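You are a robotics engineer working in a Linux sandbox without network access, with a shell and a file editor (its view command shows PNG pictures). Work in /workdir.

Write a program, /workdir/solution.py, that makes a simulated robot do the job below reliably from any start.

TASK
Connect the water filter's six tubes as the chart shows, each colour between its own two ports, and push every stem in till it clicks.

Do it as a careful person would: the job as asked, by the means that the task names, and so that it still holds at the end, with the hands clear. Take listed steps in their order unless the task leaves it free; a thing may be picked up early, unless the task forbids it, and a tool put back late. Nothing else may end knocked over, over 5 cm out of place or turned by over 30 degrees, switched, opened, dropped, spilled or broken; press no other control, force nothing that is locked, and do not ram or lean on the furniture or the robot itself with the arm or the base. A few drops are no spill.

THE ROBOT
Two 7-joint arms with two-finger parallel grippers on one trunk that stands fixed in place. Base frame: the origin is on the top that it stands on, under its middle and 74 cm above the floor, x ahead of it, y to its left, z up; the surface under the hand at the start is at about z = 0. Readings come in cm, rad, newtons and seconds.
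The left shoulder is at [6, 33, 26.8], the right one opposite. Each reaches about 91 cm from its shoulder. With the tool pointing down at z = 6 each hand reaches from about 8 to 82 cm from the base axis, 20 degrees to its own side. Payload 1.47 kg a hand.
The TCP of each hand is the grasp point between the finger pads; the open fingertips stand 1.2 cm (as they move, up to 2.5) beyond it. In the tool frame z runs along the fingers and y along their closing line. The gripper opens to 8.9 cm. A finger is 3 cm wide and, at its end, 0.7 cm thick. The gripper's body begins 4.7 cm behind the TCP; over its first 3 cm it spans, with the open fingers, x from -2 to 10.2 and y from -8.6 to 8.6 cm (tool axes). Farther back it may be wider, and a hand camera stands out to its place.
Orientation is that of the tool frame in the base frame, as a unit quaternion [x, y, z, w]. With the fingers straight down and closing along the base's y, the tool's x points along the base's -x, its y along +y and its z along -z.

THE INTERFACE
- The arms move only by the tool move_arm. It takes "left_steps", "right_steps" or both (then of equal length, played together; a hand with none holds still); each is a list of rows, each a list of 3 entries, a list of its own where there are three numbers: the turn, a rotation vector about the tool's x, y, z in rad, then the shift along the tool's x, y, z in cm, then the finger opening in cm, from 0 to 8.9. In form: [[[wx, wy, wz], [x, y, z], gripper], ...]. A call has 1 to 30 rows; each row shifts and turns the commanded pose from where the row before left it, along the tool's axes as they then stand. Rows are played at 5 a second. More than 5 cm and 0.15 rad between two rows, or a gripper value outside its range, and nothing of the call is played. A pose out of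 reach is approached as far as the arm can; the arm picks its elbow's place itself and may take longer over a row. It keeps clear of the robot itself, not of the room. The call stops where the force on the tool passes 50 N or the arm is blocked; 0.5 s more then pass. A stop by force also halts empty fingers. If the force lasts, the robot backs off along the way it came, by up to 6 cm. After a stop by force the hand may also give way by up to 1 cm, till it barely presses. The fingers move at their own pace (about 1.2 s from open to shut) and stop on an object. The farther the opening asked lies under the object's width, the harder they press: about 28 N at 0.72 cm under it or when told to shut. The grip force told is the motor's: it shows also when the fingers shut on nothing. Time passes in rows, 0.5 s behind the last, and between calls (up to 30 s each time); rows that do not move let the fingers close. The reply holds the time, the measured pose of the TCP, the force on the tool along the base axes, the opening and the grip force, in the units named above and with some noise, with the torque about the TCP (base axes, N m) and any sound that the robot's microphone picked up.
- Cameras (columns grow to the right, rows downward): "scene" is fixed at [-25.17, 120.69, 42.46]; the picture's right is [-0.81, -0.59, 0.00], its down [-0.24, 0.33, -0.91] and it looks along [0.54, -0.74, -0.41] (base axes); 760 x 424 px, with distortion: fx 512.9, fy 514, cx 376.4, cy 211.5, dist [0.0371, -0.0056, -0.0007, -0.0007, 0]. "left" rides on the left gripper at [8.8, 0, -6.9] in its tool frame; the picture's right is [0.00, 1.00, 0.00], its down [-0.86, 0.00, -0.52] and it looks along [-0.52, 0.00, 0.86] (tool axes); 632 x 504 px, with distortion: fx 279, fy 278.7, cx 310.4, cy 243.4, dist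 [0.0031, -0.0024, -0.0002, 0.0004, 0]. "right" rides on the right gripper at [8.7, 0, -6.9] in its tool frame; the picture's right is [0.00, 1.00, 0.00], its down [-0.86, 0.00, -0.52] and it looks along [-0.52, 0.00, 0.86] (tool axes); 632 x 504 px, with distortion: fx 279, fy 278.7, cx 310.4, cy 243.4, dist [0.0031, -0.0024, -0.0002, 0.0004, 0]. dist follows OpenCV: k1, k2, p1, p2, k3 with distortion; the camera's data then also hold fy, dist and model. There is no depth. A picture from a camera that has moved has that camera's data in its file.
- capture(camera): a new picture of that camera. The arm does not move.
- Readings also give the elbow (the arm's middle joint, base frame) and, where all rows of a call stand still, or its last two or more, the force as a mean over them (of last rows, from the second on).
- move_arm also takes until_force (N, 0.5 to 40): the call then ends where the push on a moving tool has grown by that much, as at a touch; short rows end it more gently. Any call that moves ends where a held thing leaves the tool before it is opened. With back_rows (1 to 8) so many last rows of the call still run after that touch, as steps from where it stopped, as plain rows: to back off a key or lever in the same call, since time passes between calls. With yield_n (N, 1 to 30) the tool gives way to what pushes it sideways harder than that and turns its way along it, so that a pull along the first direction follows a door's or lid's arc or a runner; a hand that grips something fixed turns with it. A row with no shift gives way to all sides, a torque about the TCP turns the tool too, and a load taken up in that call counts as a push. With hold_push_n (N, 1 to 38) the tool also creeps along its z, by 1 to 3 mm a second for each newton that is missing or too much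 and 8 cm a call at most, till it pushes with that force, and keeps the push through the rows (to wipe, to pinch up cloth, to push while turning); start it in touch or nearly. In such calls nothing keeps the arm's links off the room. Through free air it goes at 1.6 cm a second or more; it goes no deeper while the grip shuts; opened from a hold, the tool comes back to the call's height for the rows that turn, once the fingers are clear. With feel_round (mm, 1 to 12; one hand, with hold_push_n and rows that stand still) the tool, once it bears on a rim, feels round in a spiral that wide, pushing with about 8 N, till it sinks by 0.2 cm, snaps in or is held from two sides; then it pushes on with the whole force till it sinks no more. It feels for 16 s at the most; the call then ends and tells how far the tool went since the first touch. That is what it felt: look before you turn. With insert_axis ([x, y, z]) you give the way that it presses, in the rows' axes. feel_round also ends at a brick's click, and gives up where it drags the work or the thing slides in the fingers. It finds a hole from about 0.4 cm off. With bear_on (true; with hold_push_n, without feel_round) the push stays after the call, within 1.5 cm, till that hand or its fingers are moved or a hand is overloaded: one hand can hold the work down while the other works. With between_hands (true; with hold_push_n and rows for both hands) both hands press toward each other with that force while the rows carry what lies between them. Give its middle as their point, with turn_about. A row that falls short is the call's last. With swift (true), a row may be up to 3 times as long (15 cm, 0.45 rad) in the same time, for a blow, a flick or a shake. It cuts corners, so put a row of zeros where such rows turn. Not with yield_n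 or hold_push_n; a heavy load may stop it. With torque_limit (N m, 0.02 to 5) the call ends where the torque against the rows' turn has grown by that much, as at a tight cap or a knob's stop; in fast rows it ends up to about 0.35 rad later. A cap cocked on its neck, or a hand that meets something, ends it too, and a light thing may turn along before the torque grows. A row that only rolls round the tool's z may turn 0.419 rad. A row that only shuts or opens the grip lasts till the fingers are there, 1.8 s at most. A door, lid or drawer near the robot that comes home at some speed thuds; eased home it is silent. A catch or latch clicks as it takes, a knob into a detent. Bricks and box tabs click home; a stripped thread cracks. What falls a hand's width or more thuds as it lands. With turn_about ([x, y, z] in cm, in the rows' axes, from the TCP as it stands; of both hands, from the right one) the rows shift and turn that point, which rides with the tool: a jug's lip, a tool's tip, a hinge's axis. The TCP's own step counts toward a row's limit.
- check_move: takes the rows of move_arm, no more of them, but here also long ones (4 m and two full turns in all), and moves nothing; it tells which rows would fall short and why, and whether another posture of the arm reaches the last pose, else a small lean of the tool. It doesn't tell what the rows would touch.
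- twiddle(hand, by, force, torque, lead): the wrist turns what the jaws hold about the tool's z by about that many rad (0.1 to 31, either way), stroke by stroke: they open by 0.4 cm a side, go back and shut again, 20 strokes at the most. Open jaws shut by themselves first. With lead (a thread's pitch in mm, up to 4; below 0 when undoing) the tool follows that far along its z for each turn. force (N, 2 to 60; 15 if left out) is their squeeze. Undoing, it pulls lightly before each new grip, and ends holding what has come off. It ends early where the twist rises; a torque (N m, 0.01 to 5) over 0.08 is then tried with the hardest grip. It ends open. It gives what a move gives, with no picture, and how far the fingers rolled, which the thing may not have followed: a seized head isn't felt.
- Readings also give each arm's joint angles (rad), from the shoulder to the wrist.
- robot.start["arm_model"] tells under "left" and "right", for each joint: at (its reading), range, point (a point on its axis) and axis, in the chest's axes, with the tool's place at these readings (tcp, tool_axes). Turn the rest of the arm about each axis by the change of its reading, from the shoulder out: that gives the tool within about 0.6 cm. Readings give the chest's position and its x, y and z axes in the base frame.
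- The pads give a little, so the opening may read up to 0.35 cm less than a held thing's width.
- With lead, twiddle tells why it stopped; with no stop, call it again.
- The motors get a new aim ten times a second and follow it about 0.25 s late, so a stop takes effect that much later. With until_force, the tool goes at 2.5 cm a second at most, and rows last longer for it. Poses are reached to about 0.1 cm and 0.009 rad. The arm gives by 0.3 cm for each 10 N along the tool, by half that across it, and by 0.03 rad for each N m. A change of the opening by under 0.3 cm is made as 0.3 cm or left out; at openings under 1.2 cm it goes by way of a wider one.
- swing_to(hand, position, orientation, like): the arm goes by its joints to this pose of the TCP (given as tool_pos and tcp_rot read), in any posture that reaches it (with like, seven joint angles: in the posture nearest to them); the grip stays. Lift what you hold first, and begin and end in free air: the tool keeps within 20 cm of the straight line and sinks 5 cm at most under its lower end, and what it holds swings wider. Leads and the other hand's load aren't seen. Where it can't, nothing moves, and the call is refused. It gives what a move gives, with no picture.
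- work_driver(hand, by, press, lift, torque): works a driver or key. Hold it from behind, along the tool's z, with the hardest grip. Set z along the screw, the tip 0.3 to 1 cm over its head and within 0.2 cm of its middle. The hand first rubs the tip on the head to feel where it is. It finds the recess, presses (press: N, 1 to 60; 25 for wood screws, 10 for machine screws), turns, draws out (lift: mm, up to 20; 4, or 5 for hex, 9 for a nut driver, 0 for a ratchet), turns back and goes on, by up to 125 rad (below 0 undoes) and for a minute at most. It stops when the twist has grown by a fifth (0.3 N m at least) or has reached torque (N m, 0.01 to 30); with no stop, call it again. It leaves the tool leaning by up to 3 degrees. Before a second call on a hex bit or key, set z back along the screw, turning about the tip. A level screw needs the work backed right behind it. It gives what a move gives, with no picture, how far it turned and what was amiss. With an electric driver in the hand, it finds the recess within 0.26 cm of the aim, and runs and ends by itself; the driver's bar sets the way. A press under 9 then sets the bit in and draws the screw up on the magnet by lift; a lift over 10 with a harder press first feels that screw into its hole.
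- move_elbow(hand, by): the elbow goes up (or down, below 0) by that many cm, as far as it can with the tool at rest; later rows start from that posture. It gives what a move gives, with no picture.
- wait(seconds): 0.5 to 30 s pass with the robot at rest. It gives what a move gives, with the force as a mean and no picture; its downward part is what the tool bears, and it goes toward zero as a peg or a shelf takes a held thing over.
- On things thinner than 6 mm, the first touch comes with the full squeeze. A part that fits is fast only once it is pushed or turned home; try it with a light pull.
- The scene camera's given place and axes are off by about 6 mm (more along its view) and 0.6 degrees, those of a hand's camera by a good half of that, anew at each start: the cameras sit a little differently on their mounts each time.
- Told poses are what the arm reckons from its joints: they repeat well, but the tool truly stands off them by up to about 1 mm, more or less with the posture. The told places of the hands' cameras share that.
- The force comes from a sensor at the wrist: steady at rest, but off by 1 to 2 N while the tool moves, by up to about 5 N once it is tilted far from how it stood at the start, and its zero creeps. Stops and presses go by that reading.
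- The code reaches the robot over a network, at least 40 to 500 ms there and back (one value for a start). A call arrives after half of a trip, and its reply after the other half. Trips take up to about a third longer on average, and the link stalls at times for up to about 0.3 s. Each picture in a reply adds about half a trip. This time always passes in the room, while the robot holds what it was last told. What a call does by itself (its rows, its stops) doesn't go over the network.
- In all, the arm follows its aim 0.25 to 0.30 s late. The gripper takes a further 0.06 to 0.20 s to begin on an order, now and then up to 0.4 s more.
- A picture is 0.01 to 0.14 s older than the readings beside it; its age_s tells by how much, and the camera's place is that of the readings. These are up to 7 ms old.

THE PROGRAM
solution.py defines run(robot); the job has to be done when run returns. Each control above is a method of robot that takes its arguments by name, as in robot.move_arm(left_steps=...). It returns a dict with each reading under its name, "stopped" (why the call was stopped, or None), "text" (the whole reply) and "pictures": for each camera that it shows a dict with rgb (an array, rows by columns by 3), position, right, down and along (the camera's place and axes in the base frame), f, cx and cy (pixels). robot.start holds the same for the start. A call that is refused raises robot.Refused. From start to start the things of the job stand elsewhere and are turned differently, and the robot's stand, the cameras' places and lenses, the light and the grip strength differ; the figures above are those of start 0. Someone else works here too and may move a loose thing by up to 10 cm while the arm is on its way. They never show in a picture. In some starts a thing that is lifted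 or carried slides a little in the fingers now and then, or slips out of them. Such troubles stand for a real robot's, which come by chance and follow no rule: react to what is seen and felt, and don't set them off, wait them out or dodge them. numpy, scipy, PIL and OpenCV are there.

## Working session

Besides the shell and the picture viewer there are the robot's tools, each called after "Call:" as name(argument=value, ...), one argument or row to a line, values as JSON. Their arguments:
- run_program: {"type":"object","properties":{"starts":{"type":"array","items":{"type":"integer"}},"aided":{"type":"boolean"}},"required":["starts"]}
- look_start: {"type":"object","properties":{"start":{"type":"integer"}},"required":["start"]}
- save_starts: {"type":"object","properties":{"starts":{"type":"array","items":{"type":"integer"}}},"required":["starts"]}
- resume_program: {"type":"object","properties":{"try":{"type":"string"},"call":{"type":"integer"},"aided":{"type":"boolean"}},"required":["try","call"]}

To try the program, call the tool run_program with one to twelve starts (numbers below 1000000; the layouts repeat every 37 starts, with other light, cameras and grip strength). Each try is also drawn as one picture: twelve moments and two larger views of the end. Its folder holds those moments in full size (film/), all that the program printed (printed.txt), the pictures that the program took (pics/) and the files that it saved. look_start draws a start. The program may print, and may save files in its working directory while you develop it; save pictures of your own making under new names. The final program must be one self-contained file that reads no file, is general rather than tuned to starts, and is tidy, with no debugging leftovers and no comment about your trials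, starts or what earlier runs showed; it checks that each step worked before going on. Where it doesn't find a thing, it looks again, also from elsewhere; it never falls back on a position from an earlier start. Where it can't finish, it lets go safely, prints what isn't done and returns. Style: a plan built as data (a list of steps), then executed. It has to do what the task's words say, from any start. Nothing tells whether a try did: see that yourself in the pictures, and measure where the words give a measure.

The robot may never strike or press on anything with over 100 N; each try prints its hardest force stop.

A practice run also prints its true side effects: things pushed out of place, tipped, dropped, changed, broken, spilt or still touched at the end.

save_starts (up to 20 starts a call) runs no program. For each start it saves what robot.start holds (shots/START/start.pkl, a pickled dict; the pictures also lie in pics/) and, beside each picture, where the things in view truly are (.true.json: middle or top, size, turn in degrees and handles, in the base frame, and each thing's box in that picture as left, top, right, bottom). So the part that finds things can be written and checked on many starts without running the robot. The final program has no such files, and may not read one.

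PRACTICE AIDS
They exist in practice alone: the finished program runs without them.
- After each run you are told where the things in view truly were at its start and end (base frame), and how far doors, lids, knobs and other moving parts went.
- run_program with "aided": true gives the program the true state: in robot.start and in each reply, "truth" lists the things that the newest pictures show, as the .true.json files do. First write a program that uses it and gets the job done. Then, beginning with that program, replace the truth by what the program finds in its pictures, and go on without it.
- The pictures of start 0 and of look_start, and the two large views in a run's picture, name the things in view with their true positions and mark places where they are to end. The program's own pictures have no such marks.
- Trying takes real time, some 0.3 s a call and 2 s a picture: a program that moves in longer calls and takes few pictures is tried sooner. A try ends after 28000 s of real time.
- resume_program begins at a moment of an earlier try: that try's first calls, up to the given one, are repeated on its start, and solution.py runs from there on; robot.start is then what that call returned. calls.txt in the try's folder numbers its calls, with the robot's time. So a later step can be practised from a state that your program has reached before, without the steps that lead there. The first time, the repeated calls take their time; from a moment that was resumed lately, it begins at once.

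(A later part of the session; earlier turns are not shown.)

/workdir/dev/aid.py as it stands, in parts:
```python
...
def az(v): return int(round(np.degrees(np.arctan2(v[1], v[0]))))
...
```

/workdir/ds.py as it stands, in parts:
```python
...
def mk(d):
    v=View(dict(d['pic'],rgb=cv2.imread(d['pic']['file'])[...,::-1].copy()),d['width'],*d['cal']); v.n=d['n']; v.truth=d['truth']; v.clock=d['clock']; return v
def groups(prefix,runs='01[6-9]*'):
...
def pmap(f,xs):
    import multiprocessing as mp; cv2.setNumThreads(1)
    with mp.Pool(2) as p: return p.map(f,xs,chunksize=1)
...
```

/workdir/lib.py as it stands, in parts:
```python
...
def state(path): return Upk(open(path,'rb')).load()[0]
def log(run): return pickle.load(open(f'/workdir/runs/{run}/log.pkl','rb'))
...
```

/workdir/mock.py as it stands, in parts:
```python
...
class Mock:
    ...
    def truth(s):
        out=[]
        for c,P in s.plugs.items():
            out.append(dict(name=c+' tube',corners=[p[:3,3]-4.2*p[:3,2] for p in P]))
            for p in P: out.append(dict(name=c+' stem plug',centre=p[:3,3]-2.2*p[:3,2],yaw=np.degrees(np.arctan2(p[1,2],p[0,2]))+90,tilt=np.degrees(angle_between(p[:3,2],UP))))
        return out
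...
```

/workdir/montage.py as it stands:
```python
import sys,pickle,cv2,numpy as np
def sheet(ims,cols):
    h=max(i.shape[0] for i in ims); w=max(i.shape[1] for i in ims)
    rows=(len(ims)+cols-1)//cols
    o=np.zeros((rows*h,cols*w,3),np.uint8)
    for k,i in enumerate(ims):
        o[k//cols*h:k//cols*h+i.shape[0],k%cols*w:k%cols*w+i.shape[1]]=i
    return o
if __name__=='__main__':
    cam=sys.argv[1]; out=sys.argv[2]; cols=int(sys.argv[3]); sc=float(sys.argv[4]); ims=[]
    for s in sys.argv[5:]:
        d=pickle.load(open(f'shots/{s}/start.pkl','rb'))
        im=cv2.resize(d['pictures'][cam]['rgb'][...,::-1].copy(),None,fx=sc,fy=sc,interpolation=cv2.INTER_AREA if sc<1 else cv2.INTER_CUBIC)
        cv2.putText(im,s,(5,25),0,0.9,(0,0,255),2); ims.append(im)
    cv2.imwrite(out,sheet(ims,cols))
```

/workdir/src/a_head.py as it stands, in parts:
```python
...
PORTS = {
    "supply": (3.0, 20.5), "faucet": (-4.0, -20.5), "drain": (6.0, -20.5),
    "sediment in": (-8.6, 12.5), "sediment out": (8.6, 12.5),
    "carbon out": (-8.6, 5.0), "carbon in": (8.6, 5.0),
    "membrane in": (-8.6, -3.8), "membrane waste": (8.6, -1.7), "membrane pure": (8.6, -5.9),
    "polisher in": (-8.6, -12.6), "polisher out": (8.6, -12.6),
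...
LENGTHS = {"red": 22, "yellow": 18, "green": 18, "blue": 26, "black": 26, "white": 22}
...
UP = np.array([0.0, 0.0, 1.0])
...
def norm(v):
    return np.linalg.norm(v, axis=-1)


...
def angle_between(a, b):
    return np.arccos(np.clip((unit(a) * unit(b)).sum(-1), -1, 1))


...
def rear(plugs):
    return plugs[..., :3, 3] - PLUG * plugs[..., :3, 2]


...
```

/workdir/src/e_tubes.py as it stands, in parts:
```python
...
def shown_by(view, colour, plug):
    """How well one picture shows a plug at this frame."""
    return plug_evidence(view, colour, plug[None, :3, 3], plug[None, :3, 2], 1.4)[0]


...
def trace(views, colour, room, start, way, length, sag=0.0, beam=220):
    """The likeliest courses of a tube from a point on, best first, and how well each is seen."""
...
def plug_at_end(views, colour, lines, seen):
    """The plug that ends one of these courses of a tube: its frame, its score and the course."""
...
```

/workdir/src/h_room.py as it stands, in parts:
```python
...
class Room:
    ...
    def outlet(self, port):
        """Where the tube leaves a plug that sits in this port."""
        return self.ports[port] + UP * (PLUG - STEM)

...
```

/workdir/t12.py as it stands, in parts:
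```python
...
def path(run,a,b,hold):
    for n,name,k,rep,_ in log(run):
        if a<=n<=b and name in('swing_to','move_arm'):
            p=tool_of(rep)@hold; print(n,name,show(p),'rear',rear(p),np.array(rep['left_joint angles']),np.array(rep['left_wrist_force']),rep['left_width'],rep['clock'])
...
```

```bash
cd /workdir; cat > t34.py <<'E'
import sys,re,glob
n=int(sys.argv[2])
for r in sorted(glob.glob('runs/'+sys.argv[1])):
    t=open(r+'/notes.txt').read()
    for seg in re.split(r'(?m)^(?===)',t):
        if seg.count('  probe')>=n and 'TROUBLE' not in seg:
            L=[re.sub(' +',' ',l) for l in seg.split('\n') if re.match(r'(==|  probe|  push|  held|  TRUE|first|second|  tilt)',l)]
            print(r[9:], '\n'.join(re.sub(r'( \[[^\]]{34,}\])+$','',l)[:170] for l in L))
E
python3 t34.py '017*' 10 | head -150
```

```text
start0 == plug_in black membrane waste drain at call 505 clock 823.20 real 2209.46
first black membrane waste 1.23 3.22 <[0.72 0. 4.72] z az0 pol34 x az0> <[49.26 73.99 1. ] z az-12 pol86 x az167> <[39.7 46.32 4.77] z az-180 pol180 x az60>
 TRUE in hand tip [-0.34 -0.05 0.04] ang [-4.61 -0.89] w 1.39
 held 0.10 TRUE in hand tip [-0.25 0. 0.14] ang [-3.87 0.03] w 1.39
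 probe [0. 0. 0.] -> [-0.01 0.09 0.03] [0.4 0. 0.8]
 probe [-0.08 -0.16 0.06] -> [-0.05 -0.19 0. ] [0.2 0.2 0.2]
 probe [0.2 0.28 0.03] -> [0.29 0.31 0.08] [0.6 0.2 1.9]
 probe [-0.2 -0.08 0.09] -> [-0.28 -0.03 0.02] [0.4 0. 0.4]
 probe [-0.24 -0.36 0.05] -> [-0.24 -0.39 0.02] [-0.2 0.2 -0.1]
 probe [ 0.2 -0.08 0.05] -> [ 0.19 -0.1 0.01] [0.2 0. 0.5]
 probe [-0.04 0.36 0.04] -> [0.08 0.49 0.02] [ 0.5 -0.5 0.9]
 probe [ 0.08 -0.4 0.04] -> [-0.02 -0.49 -0.01] [ 0.2 0.1 -0.2]
 probe [-0.12 0.28 0.04] -> [-0.11 0.35 0.02] [ 0.6 -0.6 0.6]
 probe [ 0.16 -0.32 0.05] -> [ 0.19 -0.27 0.02] [0.1 0. 0.2]
 probe [0.4 0.04 0.03] -> [ 0.39 -0.01 0.01] [ 0.3 -0.1 0.7]
 probe [-0.48 -0.24 0.03] -> [-0.48 -0.2 -0. ] [ 0.3 0.2 -0.2]
 probe [0.12 0.16 0.03] -> [ 0.15 0.21 -0.06] [ 0. -0.2 0.5]
 probe [0.04 0.04 0.04] -> [ 0.13 0.1 -0.16] [ 0.1 -0.1 1.1]
 push 0.25 [0.98 0.01 3.71] 1.39
 push 0.40 [1.3 0.58 4.54] 1.39
 push 0.51 [0.73 0.44 6.16] 1.39
 push 0.63 [1.4 1.03 7.84] 1.39
 push 0.77 [1.08 0.97 9.45] 1.39
 push 0.86 [ 1.04 1.06 10.08] 1.39
 push 0.97 [ 0.58 1.08 11.87] 1.39
 push 1.05 [-0.46 0.96 15.83] 1.39
 push 1.11 [-1.46 1.06 18.99] 1.39
 push 1.18 [-1.42 1.87 22.13] 1.39
 push 1.27 [-0.82 0.73 24.53] 1.39
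 push 1.53 [-0.26 0.54 23.17] 1.39
 push 1.66 [-0.3 2.62 23.27] snap 1.39
 TRUE in hand tip [-0.16 -0.02 0.15] ang [-1.99 0.02] w 1.39
start10 == plug_in red supply sediment in at call 619 clock 1104.70 real 2886.55
second red supply 1.91 <[1.74 0. 4.47] z az0 pol32 x az0> <[38.3 49.52 22.91] z az-35 pol75 x az144> <[34.37 68.48 4.67] z az-31 pol180 x az75>
 TRUE in hand tip [-0.17 0. -0.04] ang [-1.2 -0.24] w 1.40
 held -0.25 TRUE in hand tip [-0.13 -0.05 -0.02] ang [-1.03 -0.15] w 1.40
 probe [0. 0. 0.] -> [-0.04 0.03 0.08] [-0.6 -1. 1.4]
 probe [-0.04 -0.24 0.09] -> [ 0.05 -0.23 0.13] [-0.7 -1.5 1.4]
 probe [0.08 0.28 0.11] -> [0.07 0.25 0.14] [-0.7 -1.6 1.2]
 probe [-0.2 -0.16 0.15] -> [-0.23 -0.14 0.13] [-0.4 -1.3 1.8]
 probe [0.2 0. 0.15] -> [ 0.23 -0.05 0.14] [-0.7 -1.6 1.3]
 probe [-0.16 -0.48 0.12] -> [-0.15 -0.4 0.13] [-0.5 -1.3 1.2]
 probe [-0.24 0.2 0.14] -> [-0.22 0.18 0.05] [ 0. -1.8 0.9]
 probe [0.12 0.56 0.11] -> [0.09 0.65 0.12] [-0.7 -1.6 1.2]
 probe [-0.16 0.4 0.13] -> [-0.14 0.38 0.12] [-0.5 -1.5 1.1]
 probe [0.36 0.4 0.11] -> [0.34 0.42 0.13] [-0.4 -1.4 1.2]
 probe [-0.4 0.12 0.13] -> [-0.42 0.14 0.12] [-0.3 -1.5 1.3]
 probe [0.48 0.12 0.11] -> [0.55 0.17 0.11] [-0.7 -1.7 1.4]
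 probe [ 0.24 -0.4 0.11] -> [ 0.22 -0.38 0.12] [-0.5 -1.4 1.2]
 probe [-0.08 0.08 0.15] -> [-0.13 0.12 -0.8 ] [-2.5 -3. 3.5]
 push 1.03 [-1.18 -1.22 4.71] 1.40
 push 1.11 [-0.74 0.71 5.93] 1.40
 push 1.18 [-1.2 0.31 8.49] 1.40
 push 1.38 [-1.41 0.09 9.03] 1.40
 push 1.58 [-0.28 0.75 8.65] snap 1.40
 TRUE in hand tip [-0.08 -0.01 0.19] ang [ 0.02 -0.16] w 1.40
start21 == plug_in green carbon out membrane in at call 272 clock 552.30 real 1198.27
first green carbon out 1.22 0.20 <[0.72 0. 4.72] z az0 pol34 x az0> <[46.88 90.27 0.7 ] z az11 pol90 x az101> <[22.67 53.06 4.67] z az-180 pol180 x az105>
 TRUE in hand tip [-0.01 0.09 -0.07] ang [-0.05 0.21] w 1.40
 held -0.25 TRUE in hand tip [ 0.02 -0. -0.11] ang [ 0.93 -0.2 ] w 1.40
 probe [0. 0. 0.] -> [ 0.01 0.03 -0.01] [ 0.2 0.1 -0.1]
 probe [ 0.04 -0.2 0.05] -> [ 0.04 -0.09 0.02] [-0.2 0. -0.1]
 probe [-0.08 0.24 0.04] -> [-0.12 0.18 0.04] [-0.1 -0.2 0.6]
 probe [ 0.08 -0.36 0.03] -> [ 0.07 -0.32 0.03] [0.2 0.1 0.3]
 probe [0.16 0.2 0.06] -> [0.23 0.19 0.01] [0. 0.2 0.1]
 probe [-0.08 0.48 0.02] -> [-0.1 0.53 0.01] [0.2 0. 0.3]
 probe [-0.24 -0.12 0.04] -> [-0.16 -0.07 -0.14] [1. 0.4 0.1]
 probe [-0.24 -0.2 0.03] -> [-0.3 -0.21 0.04] [0. 0. 0.5]
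 probe [-0.24 0.04 0.04] -> [-0.24 0.03 -0.1 ] [ 0. 0.1 -0.1]
 probe [-0.08 -0.08 0.06] -> [-0.13 -0. -0.58] [ 0.4 0.4 -1. ]
 push 0.64 [-0.48 -0.82 3.13] 1.40
 push 0.93 [-0.68 0.2 2.84] 1.36
 push 1.05 [ 0.1 -0.11 5.51] 1.36
 push 1.15 [-0.66 0.19 8.7 ] 1.36
 push 1.20 [-0.89 -0.65 11.89] 1.36
 push 1.30 [-2.94 -0.47 15.96] 1.36
 push 1.42 [-0.8 0.32 14.11] 1.36
 push 1.69 [-0.15 0.77 13.05] snap 1.36
 TRUE in hand tip [-0.17 0.03 0.04] ang [-1.06 -0.36] w 1.36
start3 == plug_in white polisher out faucet at call 126 clock 194.40 real 502.50
first white polisher out 1.65 0.27 <[0.72 0. 4.72] z az0 pol34 x az0> <[56.65 12.61 0.7 ] z az-2 pol90 x az88> <[39.93 35.39 4.66] z az-180 pol180 x az60>
 TRUE in hand tip [ -0.04 -0.21 -30.03] ang [-0.05 0.03] w 1.41
 held -0.25 w 1.41
 probe [0. 0. 0.] -> [-0.01 -0.02 -0.02] [-1.2 0.6 1.8]
 probe [0.12 0.2 0.04] -> [0.14 0.26 0.05] [-1.3 0.2 1.8]
 probe [-0.12 -0.2 0.05] -> [-0.16 -0.2 0.02] [-1.3 0.7 1.9]
 probe [ 0.12 -0.16 0.07] -> [ 0.17 -0.15 0.03] [-1.3 0.6 1.7]
 probe [-0.16 0.12 0.05] -> [-0.17 0.02 -0.18] [-0.3 -2.2 2.5]
 push 0.34 [ 0.11 -0.96 1.02] 1.41
 push 0.45 [-1.23 -0.96 3.56] 1.41
 push 0.52 [-1.87 -1.05 6.25] 1.41
 push 0.61 [-1.43 -0.59 8.61] 1.41
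 probe [-0.16 0.16 0.04] -> [-0.16 0.27 0.02] [-1.3 0.6 1.7]
 probe [-0.28 0. 0.04] -> [-0.17 0.01 -0.42] [-0.1 -0.5 0.6]
 push 0.45 [ 0.54 -2.09 2.84] 1.41
 push 0.53 [-0.41 -0.42 6.73] 1.41
 push 0.59 [-0.68 -0.43 8.79] 1.41
 probe [-0.32 0. 0.03] -> [-0.41 0.08 0.02] [-1.2 0.4 1.9]
 probe [-0.04 0.08 0.06] -> [-0.1 0.04 -0.1 ] [-1.6 -0.5 1.5]
 probe [0. 0.08 0.06] -> [0.07 0.07 0.03] [-1.4 0.4 1.9]
 probe [-0.24 -0.08 0.04] -> [-0.18 -0.05 -0.43] [-1.2 -0.1 1.8]
 push 0.49 [-1.47 -0.19 5.05] 1.41
 push 0.55 [-0.78 0.13 7. ] 1.41
 push 0.88 [0.34 0.68 5.02] 1.41
 push 0.95 [-1.72 1.7 5.9 ] 1.41
 push 0.98 [-0.64 0.54 9.02] 1.41
 push 1.07 [-2.41 1.85 12.01] 1.41
 push 1.08 [-0.59 0.61 13.88] 1.41
 push 1.14 [-1.69 0.47 17.82] 1.41
 push 1.18 [-1.13 0.63 20.42] 1.41
 push 1.56 [ 0.61 1.06 16.75] snap 1.41
 TRUE in hand tip [-19.07 -3.73 -17.57] ang [-55.24 -8.85] w 1.41
start3 == plug_in blue membrane pure polisher in at call 288 clock 455.90 real 1242.03
first blue membrane pure 1.24 0.31 <[0.72 0. 4.72] z az0 pol34 x az0> <[18.91 10.87 0.7 ] z az-179 pol90 x az91> <[39.92 42.09 4.66] z az-180 pol180 x az60>
 TRUE in hand tip [-0. 0.05 0.06] ang [0.05 0.13] w 1.41
 held 0.00 TRUE in hand tip [ 0.19 -0.02 0.04] ang [ 3.95 -0.17] w 1.41
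 probe [0. 0. 0.] -> [-0.02 0.01 0.03] [-1.2 0.5 1.6]
 probe [0.12 0.2 0.07] -> [0.08 0.19 0.03] [-1.3 0.2 1.8]
 probe [-0.12 -0.24 0.04] -> [-0.09 -0.2 -0. ] [-1.1 0.5 1.2]
 probe [-0.24 -0.4 0.03] -> [-0.25 -0.35 0. ] [-1. 0.3 1.9]
 probe [0.28 0.4 0.02] -> [0.32 0.32 0.02] [-1.3 0.5 1.6]
 probe [-0.28 -0.08 0.04] -> [-0.23 0. -0.02] [-0.9 0.4 1.7]
 probe [ 0.24 -0.12 0.02] -> [ 0.23 -0.13 0.01] [-1.2 0.4 1.7]
 probe [0.04 0.52 0.01] -> [0.08 0.56 0.03] [-1.2 0.6 1.6]
 probe [ 0.04 -0.4 0.03] -> [-0.02 -0.4 0. ] [-1.4 0.6 1.8]
 probe [-0.2 0.28 0.02] -> [-0.18 0.32 0.01] [-1.1 0.4 1.8]
 probe [-0.44 -0.16 0.02] -> [-0.26 -0.16 -0.2 ] [1.5 0.6 0.9]
 push 0.22 [ 2.6 -1.02 2.45] 1.41
 push 0.46 [ 0.52 -0.79 3.2 ] 1.41
 push 0.51 [-0.45 -0.99 5.6 ] 1.41
 push 0.61 [-0.05 -0.29 8.38] 1.41
 push 0.79 [-0.19 0.05 8.27] 1.41
 push 0.79 [ 0.06 0.22 12.09] 1.41
 push 0.82 [-2.36 1.23 17.36] 1.41
 push 0.82 [-0.91 1.58 17.13] 1.41
 push 0.99 [-0.38 2.09 17.56] 1.41
 push 1.15 [-0.17 1.9 17.98] 1.41
 push 1.23 [ 0.3 1.62 19.74] 1.41
 push 1.47 [ 0.63 1.72 18.51] 1.41
 push 1.61 [ 2.21 2.11 18.55] snap 1.41
 TRUE in hand tip [ 0.01 -0.02 -0.03] ang [-1.76 -0.48] w 1.41
```

```bash
cd /workdir; export OMP_NUM_THREADS=1 OPENBLAS_NUM_THREADS=1; cat > t35.py <<'E'
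from ds import *
for r in sorted(glob.glob('runs/017*')):
  for c in sys.argv[1:]:
    G=groups('',os.path.basename(r)); out=[]; t0=None; prev=None; ins=0
    for g in G:
        t=g['tag'].split()
        if len(t)>1 and t[1]==c and t[0] in('find_free','look_across') or (t0 is not None and t[0]=='take' and t[1]==c):
            for d in g['views']:
                if c+' tube' not in d['truth']: continue
                k=np.array(d['truth'][c+' tube'][0]['corners']); E=np.array([k[0],k[np.argmax(np.linalg.norm(k-k[0],axis=1))]])
                job=state(g['state'][0]); outs=np.array([job.room.outlet(p) for p in PORTS]); dd=np.linalg.norm(E[:,None]-outs,axis=2).min(1); e=E[dd.argmax()]
                if t0 is None: t0=d['clock']
                out.append('%s%.0f:z%.1f%s'%(t[0][0] if t[0]!='take' else 'T',d['clock']-t0,e[2],'' if prev is None else '(%.1f)'%np.linalg.norm(e-prev))); prev=e
    print(r[9:],c,' '.join(out))
E
python3 t35.py white red
```

```text
start0 white f0:z21.1 f3:z21.1(0.0) l14:z21.1(0.0) l16:z21.1(0.0) f24:z21.1(0.0) f27:z21.1(0.0) f32:z21.1(0.0) f38:z21.1(0.0) l49:z21.1(0.0) l51:z21.1(0.0) T57:z21.1(0.0) T62:z21.1(0.0)
start0 red f0:z20.6 f4:z21.0(1.2) l13:z21.0(0.0) l15:z21.0(0.0) T20:z21.0(0.0) T25:z21.0(0.0)
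start10 white f0:z22.5 f4:z22.5(0.0) l16:z22.5(0.0) l18:z22.5(0.0) T28:z22.5(0.0) T34:z22.5(0.0)
start10 red f0:z21.9 f5:z21.9(0.0) f10:z21.9(0.0) l23:z21.9(0.0) l25:z21.9(0.0) T34:z21.9(0.0) T39:z21.8(0.1)
start16 white f0:z21.2 f3:z21.2(0.0) l12:z21.2(0.0) l14:z21.2(0.0) T22:z21.2(0.0) f32:z21.2(0.0) f37:z21.2(0.0) l51:z21.2(0.0) l53:z21.2(0.0) T58:z21.2(0.0) T63:z21.2(0.1)
start16 red f0:z21.2 f3:z21.2(0.0) f7:z21.2(0.0) l18:z21.2(0.0) l20:z21.2(0.0) T30:z21.2(0.0) T34:z21.2(0.1)
start2 white f0:z21.2 f4:z21.2(0.0) f9:z21.2(0.0) f12:z21.2(0.0) f16:z21.2(0.0) f21:z21.2(0.0) f29:z21.2(0.0) f34:z21.2(0.0) f39:z21.2(0.0) f44:z21.2(0.0) f48:z21.2(0.0) f51:z21.2(0.0) f59:z21.2(0.0) f62:z21.2(0.0) f70:z21.2(0.0) f79:z21.2(0.0) f82:z21.2(0.0) f90:z21.2(0.0)
start2 red f0:z21.8 f4:z21.8(0.0) l15:z21.8(0.0) l16:z21.8(0.0) T26:z21.8(0.0) T31:z21.8(0.0)
start21 white f0:z20.5 f7:z20.5(0.0) l18:z20.5(0.0) l20:z20.5(0.0) T28:z20.5(0.0) T33:z20.5(0.0)
start21 red f0:z22.2 f4:z22.2(0.0) l15:z22.2(0.0) l16:z22.2(0.0) T26:z22.2(0.0) T31:z22.2(0.0)
start24 white f0:z20.9 f4:z20.9(0.0) l14:z20.9(0.0) l16:z20.9(0.0) f31:z20.9(0.0) f34:z20.9(0.0) l44:z20.9(0.0) l46:z20.9(0.0) T52:z20.9(0.0) T57:z20.9(0.0)
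start24 red f0:z21.5 f4:z21.5(0.0) l12:z21.5(0.0) l14:z21.5(0.0) T24:z21.5(0.0) T29:z21.5(0.1)
start28 white f0:z21.5 f4:z21.4(1.4) l15:z21.2(2.4) l17:z21.2(0.0) f26:z21.2(0.0) f31:z21.2(0.0) l42:z21.2(0.0) l44:z21.2(0.0) T53:z21.2(0.0) T58:z21.2(0.0)
start28 red f0:z21.7 f4:z21.7(0.0) l14:z21.7(0.0) l17:z21.7(0.0) T24:z21.7(0.0) T30:z21.7(0.1)
start3 white f0:z21.3 f3:z21.3(0.0) l11:z21.3(0.0) l13:z21.3(0.0) T19:z21.3(0.0) T24:z21.3(0.0)
start3 red f0:z20.9 f3:z20.9(0.0) l14:z20.9(0.0) l16:z20.9(0.0) T25:z20.9(0.0) T30:z20.9(0.1) f182:z19.4(8.0) f186:z19.4(0.4) l194:z19.4(0.0) l195:z19.4(0.0) T200:z19.4(0.0) T205:z19.4(0.1)
start31 white f0:z22.3 f3:z22.3(0.0) f6:z22.3(0.0) l17:z22.3(0.0) l18:z22.3(0.0) T24:z22.3(0.0) T29:z22.3(0.1)
start31 red f0:z22.2 f3:z22.2(0.0) l11:z22.2(0.0) l13:z22.2(0.0) T22:z22.2(0.0) T27:z22.1(0.2)
start7 white f0:z21.8 f8:z21.8(0.0) l23:z21.8(0.0) l25:z21.8(0.0) T34:z21.8(0.0) T40:z21.8(0.0)
start7 red f0:z22.0 f5:z22.0(0.0) l14:z22.0(0.0) l17:z22.0(0.0) T29:z22.0(0.0) T35:z22.0(0.1)
```

```bash
cd /workdir; export OMP_NUM_THREADS=1 OPENBLAS_NUM_THREADS=1; cat > t35b.py <<'E'
from ds import *
G=groups('','017_start3')
k=0
for g in G:
    t=g['tag'].split()
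    if len(t)>1 and t[1]=='red' and t[0] in('find_free','look_across','take'):
        for d in g['views']:
            print(t[0],d['n'],d['clock'],d['truth'].get('red tube',[{}])[0].get('corners'),[p['centre'] for p in d['truth'].get('red stem plug',[])])
print(d['truth']['red tube'])
E
python3 t35b.py | cut -c1-330
```

```text
take 632 995.1 [[17.2, 74.4, 0.7], [17.2, 74.4, 0.7], [38.5, 75.6, 0.7], [38.5, 75.6, 0.7]] [[15.2, 74.3, 0.7], [40.5, 75.7, 0.7]]
take 636 1000.0 [[17.2, 74.4, 0.7], [17.2, 74.4, 0.7], [38.5, 75.6, 0.7], [38.5, 75.6, 0.7]] [[15.2, 74.2, 0.7], [40.5, 75.7, 0.7]]
find_free 666 1045.0 [[22.6, 60.4, 8.8], [37.1, 54.8, 20.9], [37.1, 54.8, 20.9], [22.6, 60.4, 8.8]] [[22.6, 60.5, 6.8], [38.9, 54.1, 21.2]]
find_free 669 1047.8 [[22.6, 60.4, 8.8], [37.1, 54.8, 20.9], [37.1, 54.8, 20.9], [22.6, 60.4, 8.8]] [[22.6, 60.5, 6.8], [38.9, 54.1, 21.2]]
look_across 672 1058.9 [[22.6, 60.4, 8.8], [37.1, 54.8, 20.9], [37.1, 54.8, 20.9], [22.6, 60.4, 8.8]] [[22.6, 60.5, 6.8], [38.9, 54.1, 21.2]]
look_across 674 1060.7 [[22.6, 60.4, 8.8], [37.1, 54.8, 20.9], [37.1, 54.8, 20.9], [22.6, 60.4, 8.8]] [[22.6, 60.5, 6.8], [38.9, 54.1, 21.2]]
take 679 1070.3 [[22.6, 60.4, 8.8], [37.1, 54.8, 20.9], [37.1, 54.8, 20.9], [22.6, 60.4, 8.8]] [[22.6, 60.5, 6.8], [38.9, 54.1, 21.2]]
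take 683 1075.1 [[22.6, 60.4, 8.8], [37.1, 54.9, 20.9], [37.1, 54.9, 20.9], [22.6, 60.4, 8.8]] [[22.6, 60.5, 6.8], [38.9, 54.0, 21.3]]
find_free 773 1227.1 [[22.6, 60.5, 8.8], [22.6, 60.5, 8.8], [38.2, 62.7, 19.4], [38.2, 62.7, 19.4]] [[22.6, 60.5, 6.8], [40.1, 63.0, 19.1]]
find_free 776 1230.9 [[22.6, 60.5, 8.8], [22.6, 60.5, 8.8], [38.1, 63.1, 19.4], [38.1, 63.1, 19.4]] [[22.6, 60.5, 6.8], [40.1, 63.3, 19.1]]
look_across 779 1238.5 [[22.6, 60.5, 8.8], [22.6, 60.5, 8.8], [38.1, 63.1, 19.4], [38.1, 63.1, 19.4]] [[22.6, 60.5, 6.8], [40.1, 63.3, 19.1]]
look_across 781 1240.2 [[22.6, 60.5, 8.8], [22.6, 60.5, 8.8], [38.1, 63.1, 19.4], [38.1, 63.1, 19.4]] [[22.6, 60.5, 6.8], [40.1, 63.3, 19.1]]
take 785 1245.2 [[22.6, 60.5, 8.8], [22.6, 60.5, 8.8], [38.1, 63.1, 19.4], [38.1, 63.1, 19.4]] [[22.6, 60.5, 6.8], [40.1, 63.3, 19.1]]
take 789 1250.2 [[22.6, 60.5, 8.8], [22.6, 60.5, 8.8], [38.1, 63.0, 19.4], [38.1, 63.0, 19.4]] [[22.6, 60.5, 6.8], [40.1, 63.2, 19.1]]
[{'name': 'red tube', 'centre': [28.8, 61.3, 16.2], 'corners': [[22.6, 60.5, 8.8], [22.6, 60.5, 8.8], [38.1, 63.0, 19.4], [38.1, 63.0, 19.4]], 'top_z': 19.8}]
```

```bash
cd /workdir; export OMP_NUM_THREADS=1 OPENBLAS_NUM_THREADS=1; cat > t36.py <<'E'
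from ds import *
def free_end(job,truth,c):
    if c+' tube' not in truth: return None
    k=np.array(truth[c+' tube'][0]['corners']); E=np.array([k[0],k[np.argmax(np.linalg.norm(k-k[0],axis=1))]])
    outs=np.array([job.room.outlet(p) for p in PORTS]); dd=np.linalg.norm(E[:,None]-outs,axis=2).min(1); return E[dd.argmax()]
def one(g):
    job=state(g['state'][0]); room=job.room; t=g['tag'].split(); c=t[1]; port=' '.join(t[2:]); V=[mk(d) for d in g['views']]; out=[]
    for k in range(2,len(V)+1):
        views=V[max(0,k-3):k]
        lines,seen=trace(views,c,room,room.outlet(port),UP,LENGTHS[c]+1.6)
        plug,score,line,sn=plug_at_end(views,c,lines,seen); e=free_end(job,views[-1].truth,c); e0=free_end(job,views[-2].truth,c)
        sh=np.array([shown_by(v,c,plug) for v in views])
        er=-1 if e is None else norm(rear(plug)+0.2*plug[:3,2]-e)
        ang=np.degrees(angle_between(views[-1].eye-plug[:3,3],views[-2].eye-plug[:3,3]))
        out.append((g['run'][2:],views[-1].n,c,er,score,sn,sh,ang,-1 if e is None or e0 is None else norm(e-e0),k==len(V)))
    return out
if __name__=='__main__':
    R=sum(pmap(one,groups('find_free',sys.argv[1])),[]); pickle.dump(R,open('v/t36.pkl','wb'))
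    for c in LENGTHS:
        print(c,'good:',' '.join('%.1f'%r[3] for r in R if r[2]==c and 0<=r[3]<0.7 and r[9]))
        for r in R:
            if r[2]==c and not (0<=r[3]<0.7 and r[9]): print('  %s %d err %.1f score %.2f seen %.2f shown %s ang %.0f moved %.1f last %d'%(r[0],r[1],*r[3:]))
E
time python3 t36.py '017*'
```

```text
red good: 0.1 0.2 0.2 0.3 0.1 0.1 0.5 0.4 0.1
  7_start0 677 err 1.8 score 0.51 seen 0.54 shown [0.76 0.37] ang 39 moved 1.2 last 1
  7_start10 627 err 0.8 score 0.27 seen 0.39 shown [0.49 0.2 ] ang 33 moved 0.0 last 0
  7_start16 611 err 1.0 score 0.32 seen 0.46 shown [0.57 0.24] ang 30 moved 0.0 last 0
  7_start3 669 err 4.0 score 0.33 seen 0.48 shown [0.43 0.34] ang 35 moved 0.0 last 1
yellow good: 0.1 0.2 0.1 0.1 0.1 0.2 0.1 0.1
  7_start16 412 err 6.1 score 0.62 seen 0.46 shown [0.73 0.61] ang 86 moved 0.0 last 1
  7_start28 397 err 5.3 score 0.60 seen 0.46 shown [0.68 0.62] ang 93 moved 0.0 last 1
  7_start3 464 err 6.1 score 0.67 seen 0.51 shown [0.76 0.69] ang 38 moved 0.0 last 1
  7_start7 432 err 6.1 score 0.61 seen 0.48 shown [0.69 0.63] ang 97 moved 0.0 last 1
green good: 0.1 0.1 0.1 0.1 0.1 0.1 0.2 0.1
  7_start2 73 err 11.4 score 0.52 seen 0.53 shown [0.54 0.59] ang 59 moved 0.0 last 1
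  7_start31 69 err 0.8 score 0.66 seen 0.53 shown [0.78 0.63] ang 60 moved 0.0 last 1
blue good: 0.3 0.1 0.3 0.3 0.1 0.2 0.6 0.6
  7_start0 311 err 2.5 score 0.28 seen 0.39 shown [0.51 0.2 ] ang 25 moved 2.3 last 0
  7_start0 315 err 3.3 score 0.31 seen 0.36 shown [0.31 0.2  0.54] ang 36 moved 0.0 last 1
  7_start2 317 err 1.0 score 0.24 seen 0.36 shown [0.4 0.2] ang 30 moved 0.0 last 0
  7_start24 348 err 0.1 score 0.28 seen 0.34 shown [0.2  0.49] ang 24 moved 0.0 last 0
black good: 0.4 0.3 0.1 0.1 0.3 0.5 0.2 0.4
  7_start10 521 err 8.9 score 0.27 seen 0.41 shown [0.42 0.2 ] ang 29 moved 0.0 last 0
  7_start16 516 err 1.5 score 0.30 seen 0.45 shown [0.55 0.2 ] ang 24 moved 0.0 last 0
  7_start2 491 err 0.2 score 0.31 seen 0.42 shown [0.2  0.59] ang 23 moved 0.0 last 0
  7_start28 495 err 7.8 score 0.28 seen 0.41 shown [0.45 0.2 ] ang 28 moved 0.0 last 0
  7_start3 569 err 1.3 score 0.52 seen 0.52 shown [0.59 0.51] ang 21 moved 0.0 last 1
  7_start31 448 err 9.4 score 0.41 seen 0.54 shown [0.45 0.42] ang 22 moved 0.0 last 1
  7_start7 564 err 1.5 score 0.50 seen 0.52 shown [0.59 0.48] ang 19 moved 0.0 last 1
white good: 0.2 0.2 0.1 0.3 0.3 0.3 0.2 0.6 0.2 0.3 0.2
  7_start0 169 err 6.4 score 0.38 seen 0.37 shown [0.33 0.51] ang 42 moved 0.0 last 1
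  7_start0 183 err 1.7 score 0.25 seen 0.33 shown [0.45 0.2 ] ang 28 moved 0.0 last 0
  7_start0 186 err 0.2 score 0.26 seen 0.34 shown [0.27 0.2  0.43] ang 44 moved 0.0 last 0
  7_start16 163 err 1.1 score 0.40 seen 0.34 shown [0.38 0.51] ang 29 moved 0.0 last 1
  7_start2 186 err 9.7 score 0.36 seen 0.29 shown [0.48 0.34] ang 44 moved 0.0 last 0
  7_start2 189 err 0.3 score 0.28 seen 0.28 shown [0.4  0.33 0.26] ang 40 moved 0.0 last 0
  7_start2 192 err 1.0 score 0.27 seen 0.30 shown [0.35 0.31 0.27] ang 41 moved 0.0 last 0
  7_start2 195 err 1.1 score 0.27 seen 0.30 shown [0.31 0.27 0.35] ang 32 moved 0.0 last 0
  7_start2 198 err 0.9 score 0.26 seen 0.31 shown [0.26 0.29 0.32] ang 42 moved 0.0 last 1
  7_start2 207 err 2.0 score 0.29 seen 0.31 shown [0.2  0.58] ang 28 moved 0.0 last 0
  7_start2 210 err 0.5 score 0.36 seen 0.29 shown [0.22 0.55 0.58] ang 29 moved 0.0 last 0
  7_start2 213 err 0.3 score 0.52 seen 0.29 shown [0.56 0.57 0.57] ang 36 moved 0.0 last 0
  7_start2 216 err 0.4 score 0.48 seen 0.29 shown [0.57 0.58 0.44] ang 30 moved 0.0 last 0
  7_start2 228 err 0.5 score 0.46 seen 0.29 shown [0.51 0.5 ] ang 31 moved 0.0 last 0
  7_start2 231 err 0.6 score 0.50 seen 0.29 shown [0.51 0.5  0.62] ang 29 moved 0.0 last 0
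  7_start2 236 err 0.4 score 0.52 seen 0.31 shown [0.49 0.63 0.57] ang 36 moved 0.0 last 0
  7_start2 239 err 0.3 score 0.54 seen 0.31 shown [0.62 0.58 0.54] ang 29 moved 0.0 last 0
  7_start24 202 err 10.3 score 0.34 seen 0.44 shown [0.32 0.46] ang 53 moved 0.0 last 1
  7_start28 182 err 10.8 score 0.51 seen 0.45 shown [0.61 0.52] ang 26 moved 1.4 last 1
  7_start31 166 err 0.3 score 0.51 seen 0.31 shown [0.53 0.58] ang 33 moved 0.0 last 0
real	0m19.510s
user	0m35.992s
sys	0m1.790s
```

```bash
cd /workdir; export OMP_NUM_THREADS=1 OPENBLAS_NUM_THREADS=1; cat > t37.py <<'E'
import sys,re,glob,numpy as np
np.set_printoptions(precision=2,suppress=True,linewidth=200)
F=lambda s:np.array(s.split(),float)
D=[];E=[];N=[]
for r in sorted(glob.glob('runs/01[67]*')):
    t=open(r+'/notes.txt').read()
    for seg in re.split(r'(?m)^(?===)',t):
        if 'TROUBLE' in seg or 'snap' not in seg: continue
        P=re.findall(r'probe \[(.*?)\] -> \[(.*?)\]',seg); m=re.search(r'(?m)^(first|second) .*x az(-?\d+)> \[',seg)
        if not P or not m: continue
        G=np.array([F(p[0]) for p in P]); T=np.array([F(p[1]) for p in P]); a=np.radians(int(m[2])); R=np.array([[np.cos(a),np.sin(a)],[-np.sin(a),np.cos(a)]])
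        E.append(np.r_[R@T[-1,:2],T[-1,:2],m[1]=='first',int(r.split('start')[1])]); N+=list(T[:-1,:2]-G[:-1,:2])
        miss=np.linalg.norm(T[:-1,:2]-T[-1,:2],axis=1)
        if (miss>0.3).any():
            flat=np.median(T[:-1,2][miss>0.3]); D+=[(m_,flat-z,flat) for m_,z in zip(miss,T[:-1,2])]
D=np.array(D);E=np.array(E)
for lo,hi in zip([0,.06,.1,.13,.16,.2,.25,.3,.4],[.06,.1,.13,.16,.2,.25,.3,.4,2]):
    d=D[(D[:,0]>=lo)&(D[:,0]<hi),1]; print(lo,hi,len(d),np.percentile(d,[10,25,50,75,90]) if len(d) else '')
print('flat',np.percentile(D[:,2],[0,5,25,50,75,95,100]))
for f in (1,0):
    e=E[E[:,4]==f]; print('first' if f else 'second',len(e),'mean',e[:,:4].mean(0),'std',e[:,:4].std(0),'r pct',np.percentile(np.linalg.norm(e[:,:2],axis=1),[50,75,90,97,100]))
print('noise',np.std(N,0))
for s in np.unique(E[:,5]): e=E[E[:,5]==s]; print(int(s),len(e),e[:,:4].mean(0),e[:,:4].std(0))
E
python3 t37.py
```

```text
0 0.06 4 [0.21 0.25 0.36 0.47 0.5 ]
0.06 0.1 9 [0.11 0.14 0.18 0.21 0.29]
0.1 0.13 17 [0.06 0.08 0.09 0.1  0.12]
0.13 0.16 13 [0.01 0.04 0.04 0.06 0.07]
0.16 0.2 24 [-0.    0.01  0.03  0.06  0.09]
0.2 0.25 36 [-0.02 -0.01  0.    0.02  0.03]
0.25 0.3 33 [-0.02 -0.    0.01  0.01  0.02]
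0.3 0.4 68 [-0.01  0.    0.    0.01  0.02]
0.4 2 59 [-0.01 -0.01  0.    0.    0.02]
flat [-0.17 -0.14 -0.01  0.02  0.07  0.2   0.23]
first 119 mean [-0.01  0.02 -0.04 -0.02] std [0.13 0.08 0.1  0.11] r pct [0.1  0.16 0.25 0.32 0.46]
second 108 mean [ 0.03 -0.02 -0.03 -0.04] std [0.11 0.08 0.08 0.1 ] r pct [0.1  0.17 0.21 0.27 0.38]
noise [0.04 0.05]
0 21 [ 0.07 -0.01  0.07 -0.01] [0.11 0.08 0.07 0.11]
1 11 [ 0.02 -0.    0.05  0.  ] [0.05 0.06 0.04 0.06]
2 21 [ 0.    0.02 -0.04 -0.04] [0.08 0.06 0.06 0.07]
3 12 [-0.02  0.02 -0.11 -0.  ] [0.14 0.1  0.07 0.11]
5 11 [ 0.08  0.01 -0.06 -0.04] [0.13 0.06 0.06 0.13]
7 24 [ 0.06  0.04 -0.08  0.04] [0.1  0.09 0.08 0.09]
9 12 [-0.05  0.02 -0.03 -0.13] [0.17 0.05 0.08 0.11]
10 12 [ 0.03  0.05 -0.11  0.01] [0.06 0.11 0.05 0.07]
13 12 [-0.01 -0.03 -0.07  0.01] [0.12 0.1  0.07 0.13]
16 12 [ 0.   -0.02  0.02 -0.03] [0.08 0.03 0.03 0.07]
21 21 [-0.02 -0.01 -0.08 -0.07] [0.12 0.09 0.06 0.09]
24 24 [-0.06 -0.02 -0.05 -0.1 ] [0.14 0.09 0.11 0.08]
28 12 [ 0.11  0.02 -0.07  0.08] [0.11 0.07 0.08 0.11]
31 10 [-0.01 -0.01  0.09 -0.05] [0.08 0.09 0.03 0.06]
35 12 [-0.03 -0.06  0.03 -0.09] [0.09 0.06 0.05 0.07]
```

```bash
cd /workdir; export OMP_NUM_THREADS=1 OPENBLAS_NUM_THREADS=1; cat > t38.py <<'E'
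from lib import *
def make(sunk,noent,sz,blur,diff):
    class S(Search):
        def best(self):
            chance = ndimage.gaussian_filter(self.odds.sum(2), blur)
            i, j = np.unravel_index(chance.argmax(), chance.shape)
            near = self.odds[max(i - 2, 0):i + 3, max(j - 2, 0):j + 3].sum((0, 1))
            return np.r_[self.cells[i, j, 0, :2], near @ self.cells[0, 0, :, 2] / near.sum()]
        def touched(self, tip):
            miss = np.linalg.norm(self.cells[..., :2] - tip[:2], axis=-1)
            s = np.interp(miss, *sunk)
            fits = np.exp(-0.5 * ((self.cells[..., 2] - s - tip[2]) / (sz+0.3*s)) ** 2) + 0.01
            self.odds *= fits * np.interp(miss, *noent) * np.interp(miss, [0.95, 1.2], [1, 0.05])
            self.odds = ndimage.gaussian_filter(self.odds / self.odds.sum(), diff)
    return S
def sim(S,n=150):
    R=np.random.default_rng(1); out=[]
    for _ in range(n):
        b=R.normal(size=3)*[0.13,0.09,0.08]*(2 if R.random()<0.1 else 1); s=S(0.08**2*np.eye(3)+0.12**2*np.diag([1,0,0]))
        for k in range(1,41):
            g=s.best(); t=g[:2]+R.normal(size=2)*0.045; m=norm(t-b[:2]+R.normal(size=2)*0.02)
            if m<0.085: break
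            s.touched(np.r_[t,b[2]-np.interp(m,[0.085,0.115,0.145,0.2],[0.16,0.09,0.04,0])+R.normal()*0.015])
        out.append(k)
    return np.mean(out),np.percentile(out,[50,90,97,100])
print('old',sim(Search))
for a in [(([0.06,0.11,0.2],[0.22,0.09,0]),([0.04,0.12],[0.05,1]),0.035,1.5,(0.4,0.4,0.3)),
          (([0.06,0.11,0.2],[0.22,0.09,0]),([0.04,0.12],[0.05,1]),0.05,1.5,(0.4,0.4,0.3)),
          (([0.06,0.2],[0.15,0]),([0.05,0.13],[0.05,1]),0.035,1.5,(0.4,0.4,0.3)),
          (([0.06,0.2],[0.15,0]),([0.05,0.13],[0.05,1]),0.035,2,(0.5,0.5,0.3))]:
    print(a,sim(make(*a)))
E
time python3 t38.py
```

```text
old (np.float64(8.76), array([ 4.  , 25.1 , 34.59, 40.  ]))
(([0.06, 0.11, 0.2], [0.22, 0.09, 0]), ([0.04, 0.12], [0.05, 1]), 0.035, 1.5, (0.4, 0.4, 0.3)) (np.float64(4.68), array([ 4. ,  9.1, 14. , 30. ]))
(([0.06, 0.11, 0.2], [0.22, 0.09, 0]), ([0.04, 0.12], [0.05, 1]), 0.05, 1.5, (0.4, 0.4, 0.3)) (np.float64(4.693333333333333), array([ 4.  ,  9.  , 13.59, 40.  ]))
(([0.06, 0.2], [0.15, 0]), ([0.05, 0.13], [0.05, 1]), 0.035, 1.5, (0.4, 0.4, 0.3)) (np.float64(4.46), array([ 4.  ,  8.  , 12.53, 40.  ]))
(([0.06, 0.2], [0.15, 0]), ([0.05, 0.13], [0.05, 1]), 0.035, 2, (0.5, 0.5, 0.3)) (np.float64(4.66), array([ 3.  ,  9.1 , 16.06, 40.  ]))
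real	0m18.023s
user	0m17.836s
sys	0m0.156s
```

```bash
cd /workdir; export OMP_NUM_THREADS=1 OPENBLAS_NUM_THREADS=1; cat > t39.py <<'E'
from lib import *
import collections
for r in sorted(glob.glob('runs/017*')):
    L=log(r[5:]); job=state(sorted(glob.glob(r+'/state*.pkl'),key=os.path.getmtime)[-1]); H=collections.defaultdict(list)
    for n,name,k,rep,_ in L:
        for t in rep.get('truth') or []:
            if 'plug' in t['name'] and name=='capture':
                for p,x in job.room.ports.items():
                    if norm(np.array(t['centre'][:2])-x[:2])<0.3 and t['centre'][2]<7.6 and t['centre'][2]>6:
                        if not H[p] or H[p][-1][1]!=t['centre'][2]: H[p].append((n,t['centre'][2]))
    print(r[9:],{p:h for p,h in H.items() if max(z for n,z in h)>6.95})
E
python3 t39.py
```

```text
start0 {}
start10 {}
start16 {}
start2 {}
start21 {}
start24 {}
start28 {}
start3 {}
start31 {'carbon in': [(336, 7.0)]}
start7 {}
```

```bash
cd /workdir; python3 - <<'E'
import re
t=open('runs/017_start31/notes.txt').read()
for seg in re.split(r'(?m)^(?===)',t):
    if seg.startswith('== plug_in yellow carbon in'): print('\n'.join(l[:160] for l in seg.split('\n') if re.match(r'(==|  probe|  push|  held|  TRUE|  more|HEARD)',l)))
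E
ls runs/017_start31; grep -n "carbon\|yellow" runs/017_start31/printed.txt | head; cat > t39b.py <<'E'
from lib import *
L=log('017_start31')
for n,name,k,rep,_ in L:
    if name=='capture' and 325<n<420:
        print(n,[(t['centre'],t.get('tilt')) for t in rep.get('truth') or [] if t['name']=='yellow stem plug'])
E
python3 t39b.py
```

```text
== plug_in yellow carbon in sediment out at call 274 clock 401.60 real 1038.58
  TRUE in hand tip [ 0.03 -0.04 -0.08] ang [0.   0.15] w 1.40
  TRUE in hand tip [-0.01  0.03 -0.07] ang [-0.09  0.1 ] w 1.40
  held -0.05   TRUE in hand tip [-0.    0.02 -0.03] ang [ 0.98 -0.09] w 1.40
  probe [0. 0. 0.] -> [ 0.05  0.04 -0.22] [ 0.2 -0.4  0.4]
  push 0.30 [ 0.74 -0.54  1.  ]  1.40
  push 0.51 [ 2.21 -1.5   1.33]  1.40
  push 0.61 [ 0.55 -0.67  3.4 ]  1.40
  push 0.81 [-0.17 -0.77  4.86]  1.40
  push 0.98 [-0.27 -0.88  4.93]  1.40
  push 1.11 [-0.8  -1.03  6.68]  1.40
  push 1.18 [-1.77 -2.68  9.73]  1.40
  push 1.18 [-0.8  -0.3   9.48]  1.40
  push 1.26 [-1.53 -1.93 12.83]  1.40
  push 1.33 [-2.83 -2.41 16.09]  1.40
  push 1.34 [-1.67 -1.16 15.74]  1.40
HEARD 334 snap
  push 1.59 [-1.21 -0.93 14.79] snap 1.40
  TRUE in hand tip [ 0.04 -0.01 -0.11] ang [0.43 0.25] w 1.40
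calls.txt
film
film.png
groups.pkl
log.pkl
notes.txt
pics
printed.txt
solution.py
state121.pkl
state159.pkl
state2.pkl
state220.pkl
state229.pkl
state23.pkl
state238.pkl
state247.pkl
state256.pkl
state265.pkl
state274.pkl
state338.pkl
state401.pkl
state440.pkl
state456.pkl
state510.pkl
state555.pkl
state613.pkl
state62.pkl
state641.pkl
336 [([39.8, 53.0, 7.0], 0), ([39.8, 52.7, 28.3], 178)]
342 [([39.8, 53.0, 7.0], 0), ([39.7, 52.6, 28.3], 178)]
345 [([39.8, 53.0, 7.0], 0), ([39.7, 52.6, 28.3], 178)]
348 [([39.8, 53.0, 7.0], 0), ([39.7, 52.6, 28.3], 178)]
350 [([39.8, 53.0, 7.0], 0), ([39.7, 52.6, 28.3], 178)]
354 [([39.8, 53.0, 7.0], 0), ([39.7, 52.6, 28.3], 178)]
358 [([39.8, 53.0, 7.0], 0), ([39.8, 52.6, 28.3], 177)]
373 [([39.8, 53.0, 7.0], 1), ([39.7, 60.8, 10.1], 1)]
399 [([39.8, 53.0, 7.0], 1), ([39.8, 60.5, 6.8], 2)]
405 [([39.8, 53.0, 7.0], 1), ([39.8, 60.5, 6.8], 1)]
409 [([39.8, 53.0, 7.0], 1), ([39.8, 60.5, 6.8], 1)]
413 [([39.8, 53.0, 7.0], 1), ([39.8, 60.5, 6.8], 1)]
417 [([39.8, 53.0, 7.0], 1), ([39.8, 60.5, 6.8], 1)]
```

```bash
cd /workdir; export OMP_NUM_THREADS=1 OPENBLAS_NUM_THREADS=1; cat > t39c.py <<'E'
from lib import *
import re
F=lambda s:np.array(s.split(),float)
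for r in sorted(glob.glob('runs/'+sys.argv[1])):
    L=log(r[5:]); job=state(sorted(glob.glob(r+'/state*.pkl'),key=os.path.getmtime)[-1]); Z={}
    for n,name,k,rep,_ in L:
        for t in rep.get('truth') or []:
            if 'plug' in t['name'] and name=='capture':
                for p,x in job.room.ports.items():
                    if norm(np.array(t['centre'][:2])-x[:2])<0.3 and 6<t['centre'][2]<7.6: Z[p]=t['centre'][2]
    out=[]
    for seg in re.split(r'(?m)^(?===)',open(r+'/notes.txt').read()):
        m=re.search(r'(?m)^(first|second) (\w+) ([a-z ]+) [\d]',seg); P=re.findall(r'(push|more) (-?[\d.]+) \[(.*?)\]',seg)
        if m and 'snap' in seg and m[3] in Z:
            k=max(i for i,p in enumerate(P) if p[0]=='push'); out.append('%.1f:%.0f>%.0f(+%.2f)'%(Z[m[3]],F(P[k][2])[2],F(P[-1][2])[2],float(P[-1][1])-float(P[k][1])))
    print(r[9:],'%.2f'%job.room.board[2,3],' '.join(sorted(out)))
E
python3 t39c.py '017*'
```

```text
start0 0.12 6.8:10>14(+0.07) 6.8:12>16(+-0.01) 6.8:12>16(+0.12) 6.8:14>14(+0.00) 6.8:15>15(+0.00) 6.8:15>15(+0.00) 6.8:17>17(+0.00) 6.8:18>18(+0.00) 6.8:23>23(+0.00) 6.8:9>13(+0.01)
start10 0.02 6.8:10>15(+0.10) 6.8:10>17(+0.12) 6.8:12>16(+0.00) 6.8:12>16(+0.10) 6.8:16>16(+0.00) 6.8:17>17(+0.00) 6.8:9>15(+0.05) 6.8:9>15(+0.09) 6.9:14>14(+0.00) 6.9:16>16(+0.00) 6.9:16>16(+0.00) 6.9:19>19(+0.00)
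start16 -0.04 6.8:10>17(+0.05) 6.8:11>13(+0.09) 6.8:12>15(+0.05) 6.8:13>13(+0.11) 6.8:17>17(+0.00) 6.8:17>17(+0.00) 6.8:9>16(+0.02) 6.8:9>17(+0.06) 6.9:13>13(+0.00) 6.9:14>14(+0.00) 6.9:14>14(+0.00) 6.9:15>15(+0.00)
start2 0.05 6.8:10>20(+0.02) 6.8:12>14(+0.03) 6.8:12>16(+0.11) 6.8:12>16(+0.12) 6.8:12>17(+0.03) 6.8:13>14(+0.07) 6.8:14>14(+0.00) 6.8:18>18(+0.00) 6.8:9>17(+0.00) 6.9:16>16(+0.00)
start21 0.02 6.8:11>14(+0.10) 6.8:12>15(+0.06) 6.8:12>20(+0.07) 6.8:13>13(+0.00) 6.8:14>14(+0.00) 6.8:14>14(+0.00) 6.8:16>16(+0.00) 6.9:13>13(+0.00) 6.9:16>16(+0.00)
start24 0.02 6.8:10>16(+0.00) 6.8:11>13(+0.01) 6.8:11>15(+0.01) 6.8:11>17(+0.12) 6.8:12>20(+0.12) 6.8:17>17(+0.00) 6.8:9>16(+0.11) 6.8:9>17(+-0.01) 6.9:16>16(+0.00) 6.9:16>16(+0.00) 6.9:17>17(+0.00) 6.9:21>21(+0.00)
start28 -0.08 6.8:10>14(+0.10) 6.8:10>14(+0.11) 6.8:10>15(+0.01) 6.8:10>15(+0.13) 6.8:12>16(+0.11) 6.8:9>14(+0.03) 6.8:9>15(+0.11) 6.9:13>13(+0.00) 6.9:17>17(+0.00) 6.9:18>18(+0.00)
start3 0.01 6.8:10>18(+0.08) 6.8:11>15(+0.00) 6.8:11>16(+0.09) 6.8:12>19(+0.09) 6.8:13>17(+0.03) 6.8:19>19(+0.00) 6.9:14>14(+0.00) 6.9:14>14(+0.00) 6.9:15>15(+0.00) 6.9:16>16(+0.00) 6.9:19>19(+0.00)
start31 0.03 6.8:11>17(+0.12) 6.8:12>16(+0.10) 6.8:12>17(+0.11) 6.8:12>18(+0.00) 6.8:13>16(+0.03) 6.8:14>14(+0.00) 6.8:17>17(+0.00) 7.0:15>15(+0.00)
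start7 -0.03 6.8:10>13(+0.07) 6.8:10>15(+0.14) 6.8:10>16(+0.10) 6.8:11>13(+0.03) 6.8:11>13(+0.06) 6.8:11>17(+0.14) 6.8:16>16(+0.00) 6.8:9>14(+0.00) 6.9:13>13(+0.00) 6.9:14>14(+0.00)
```

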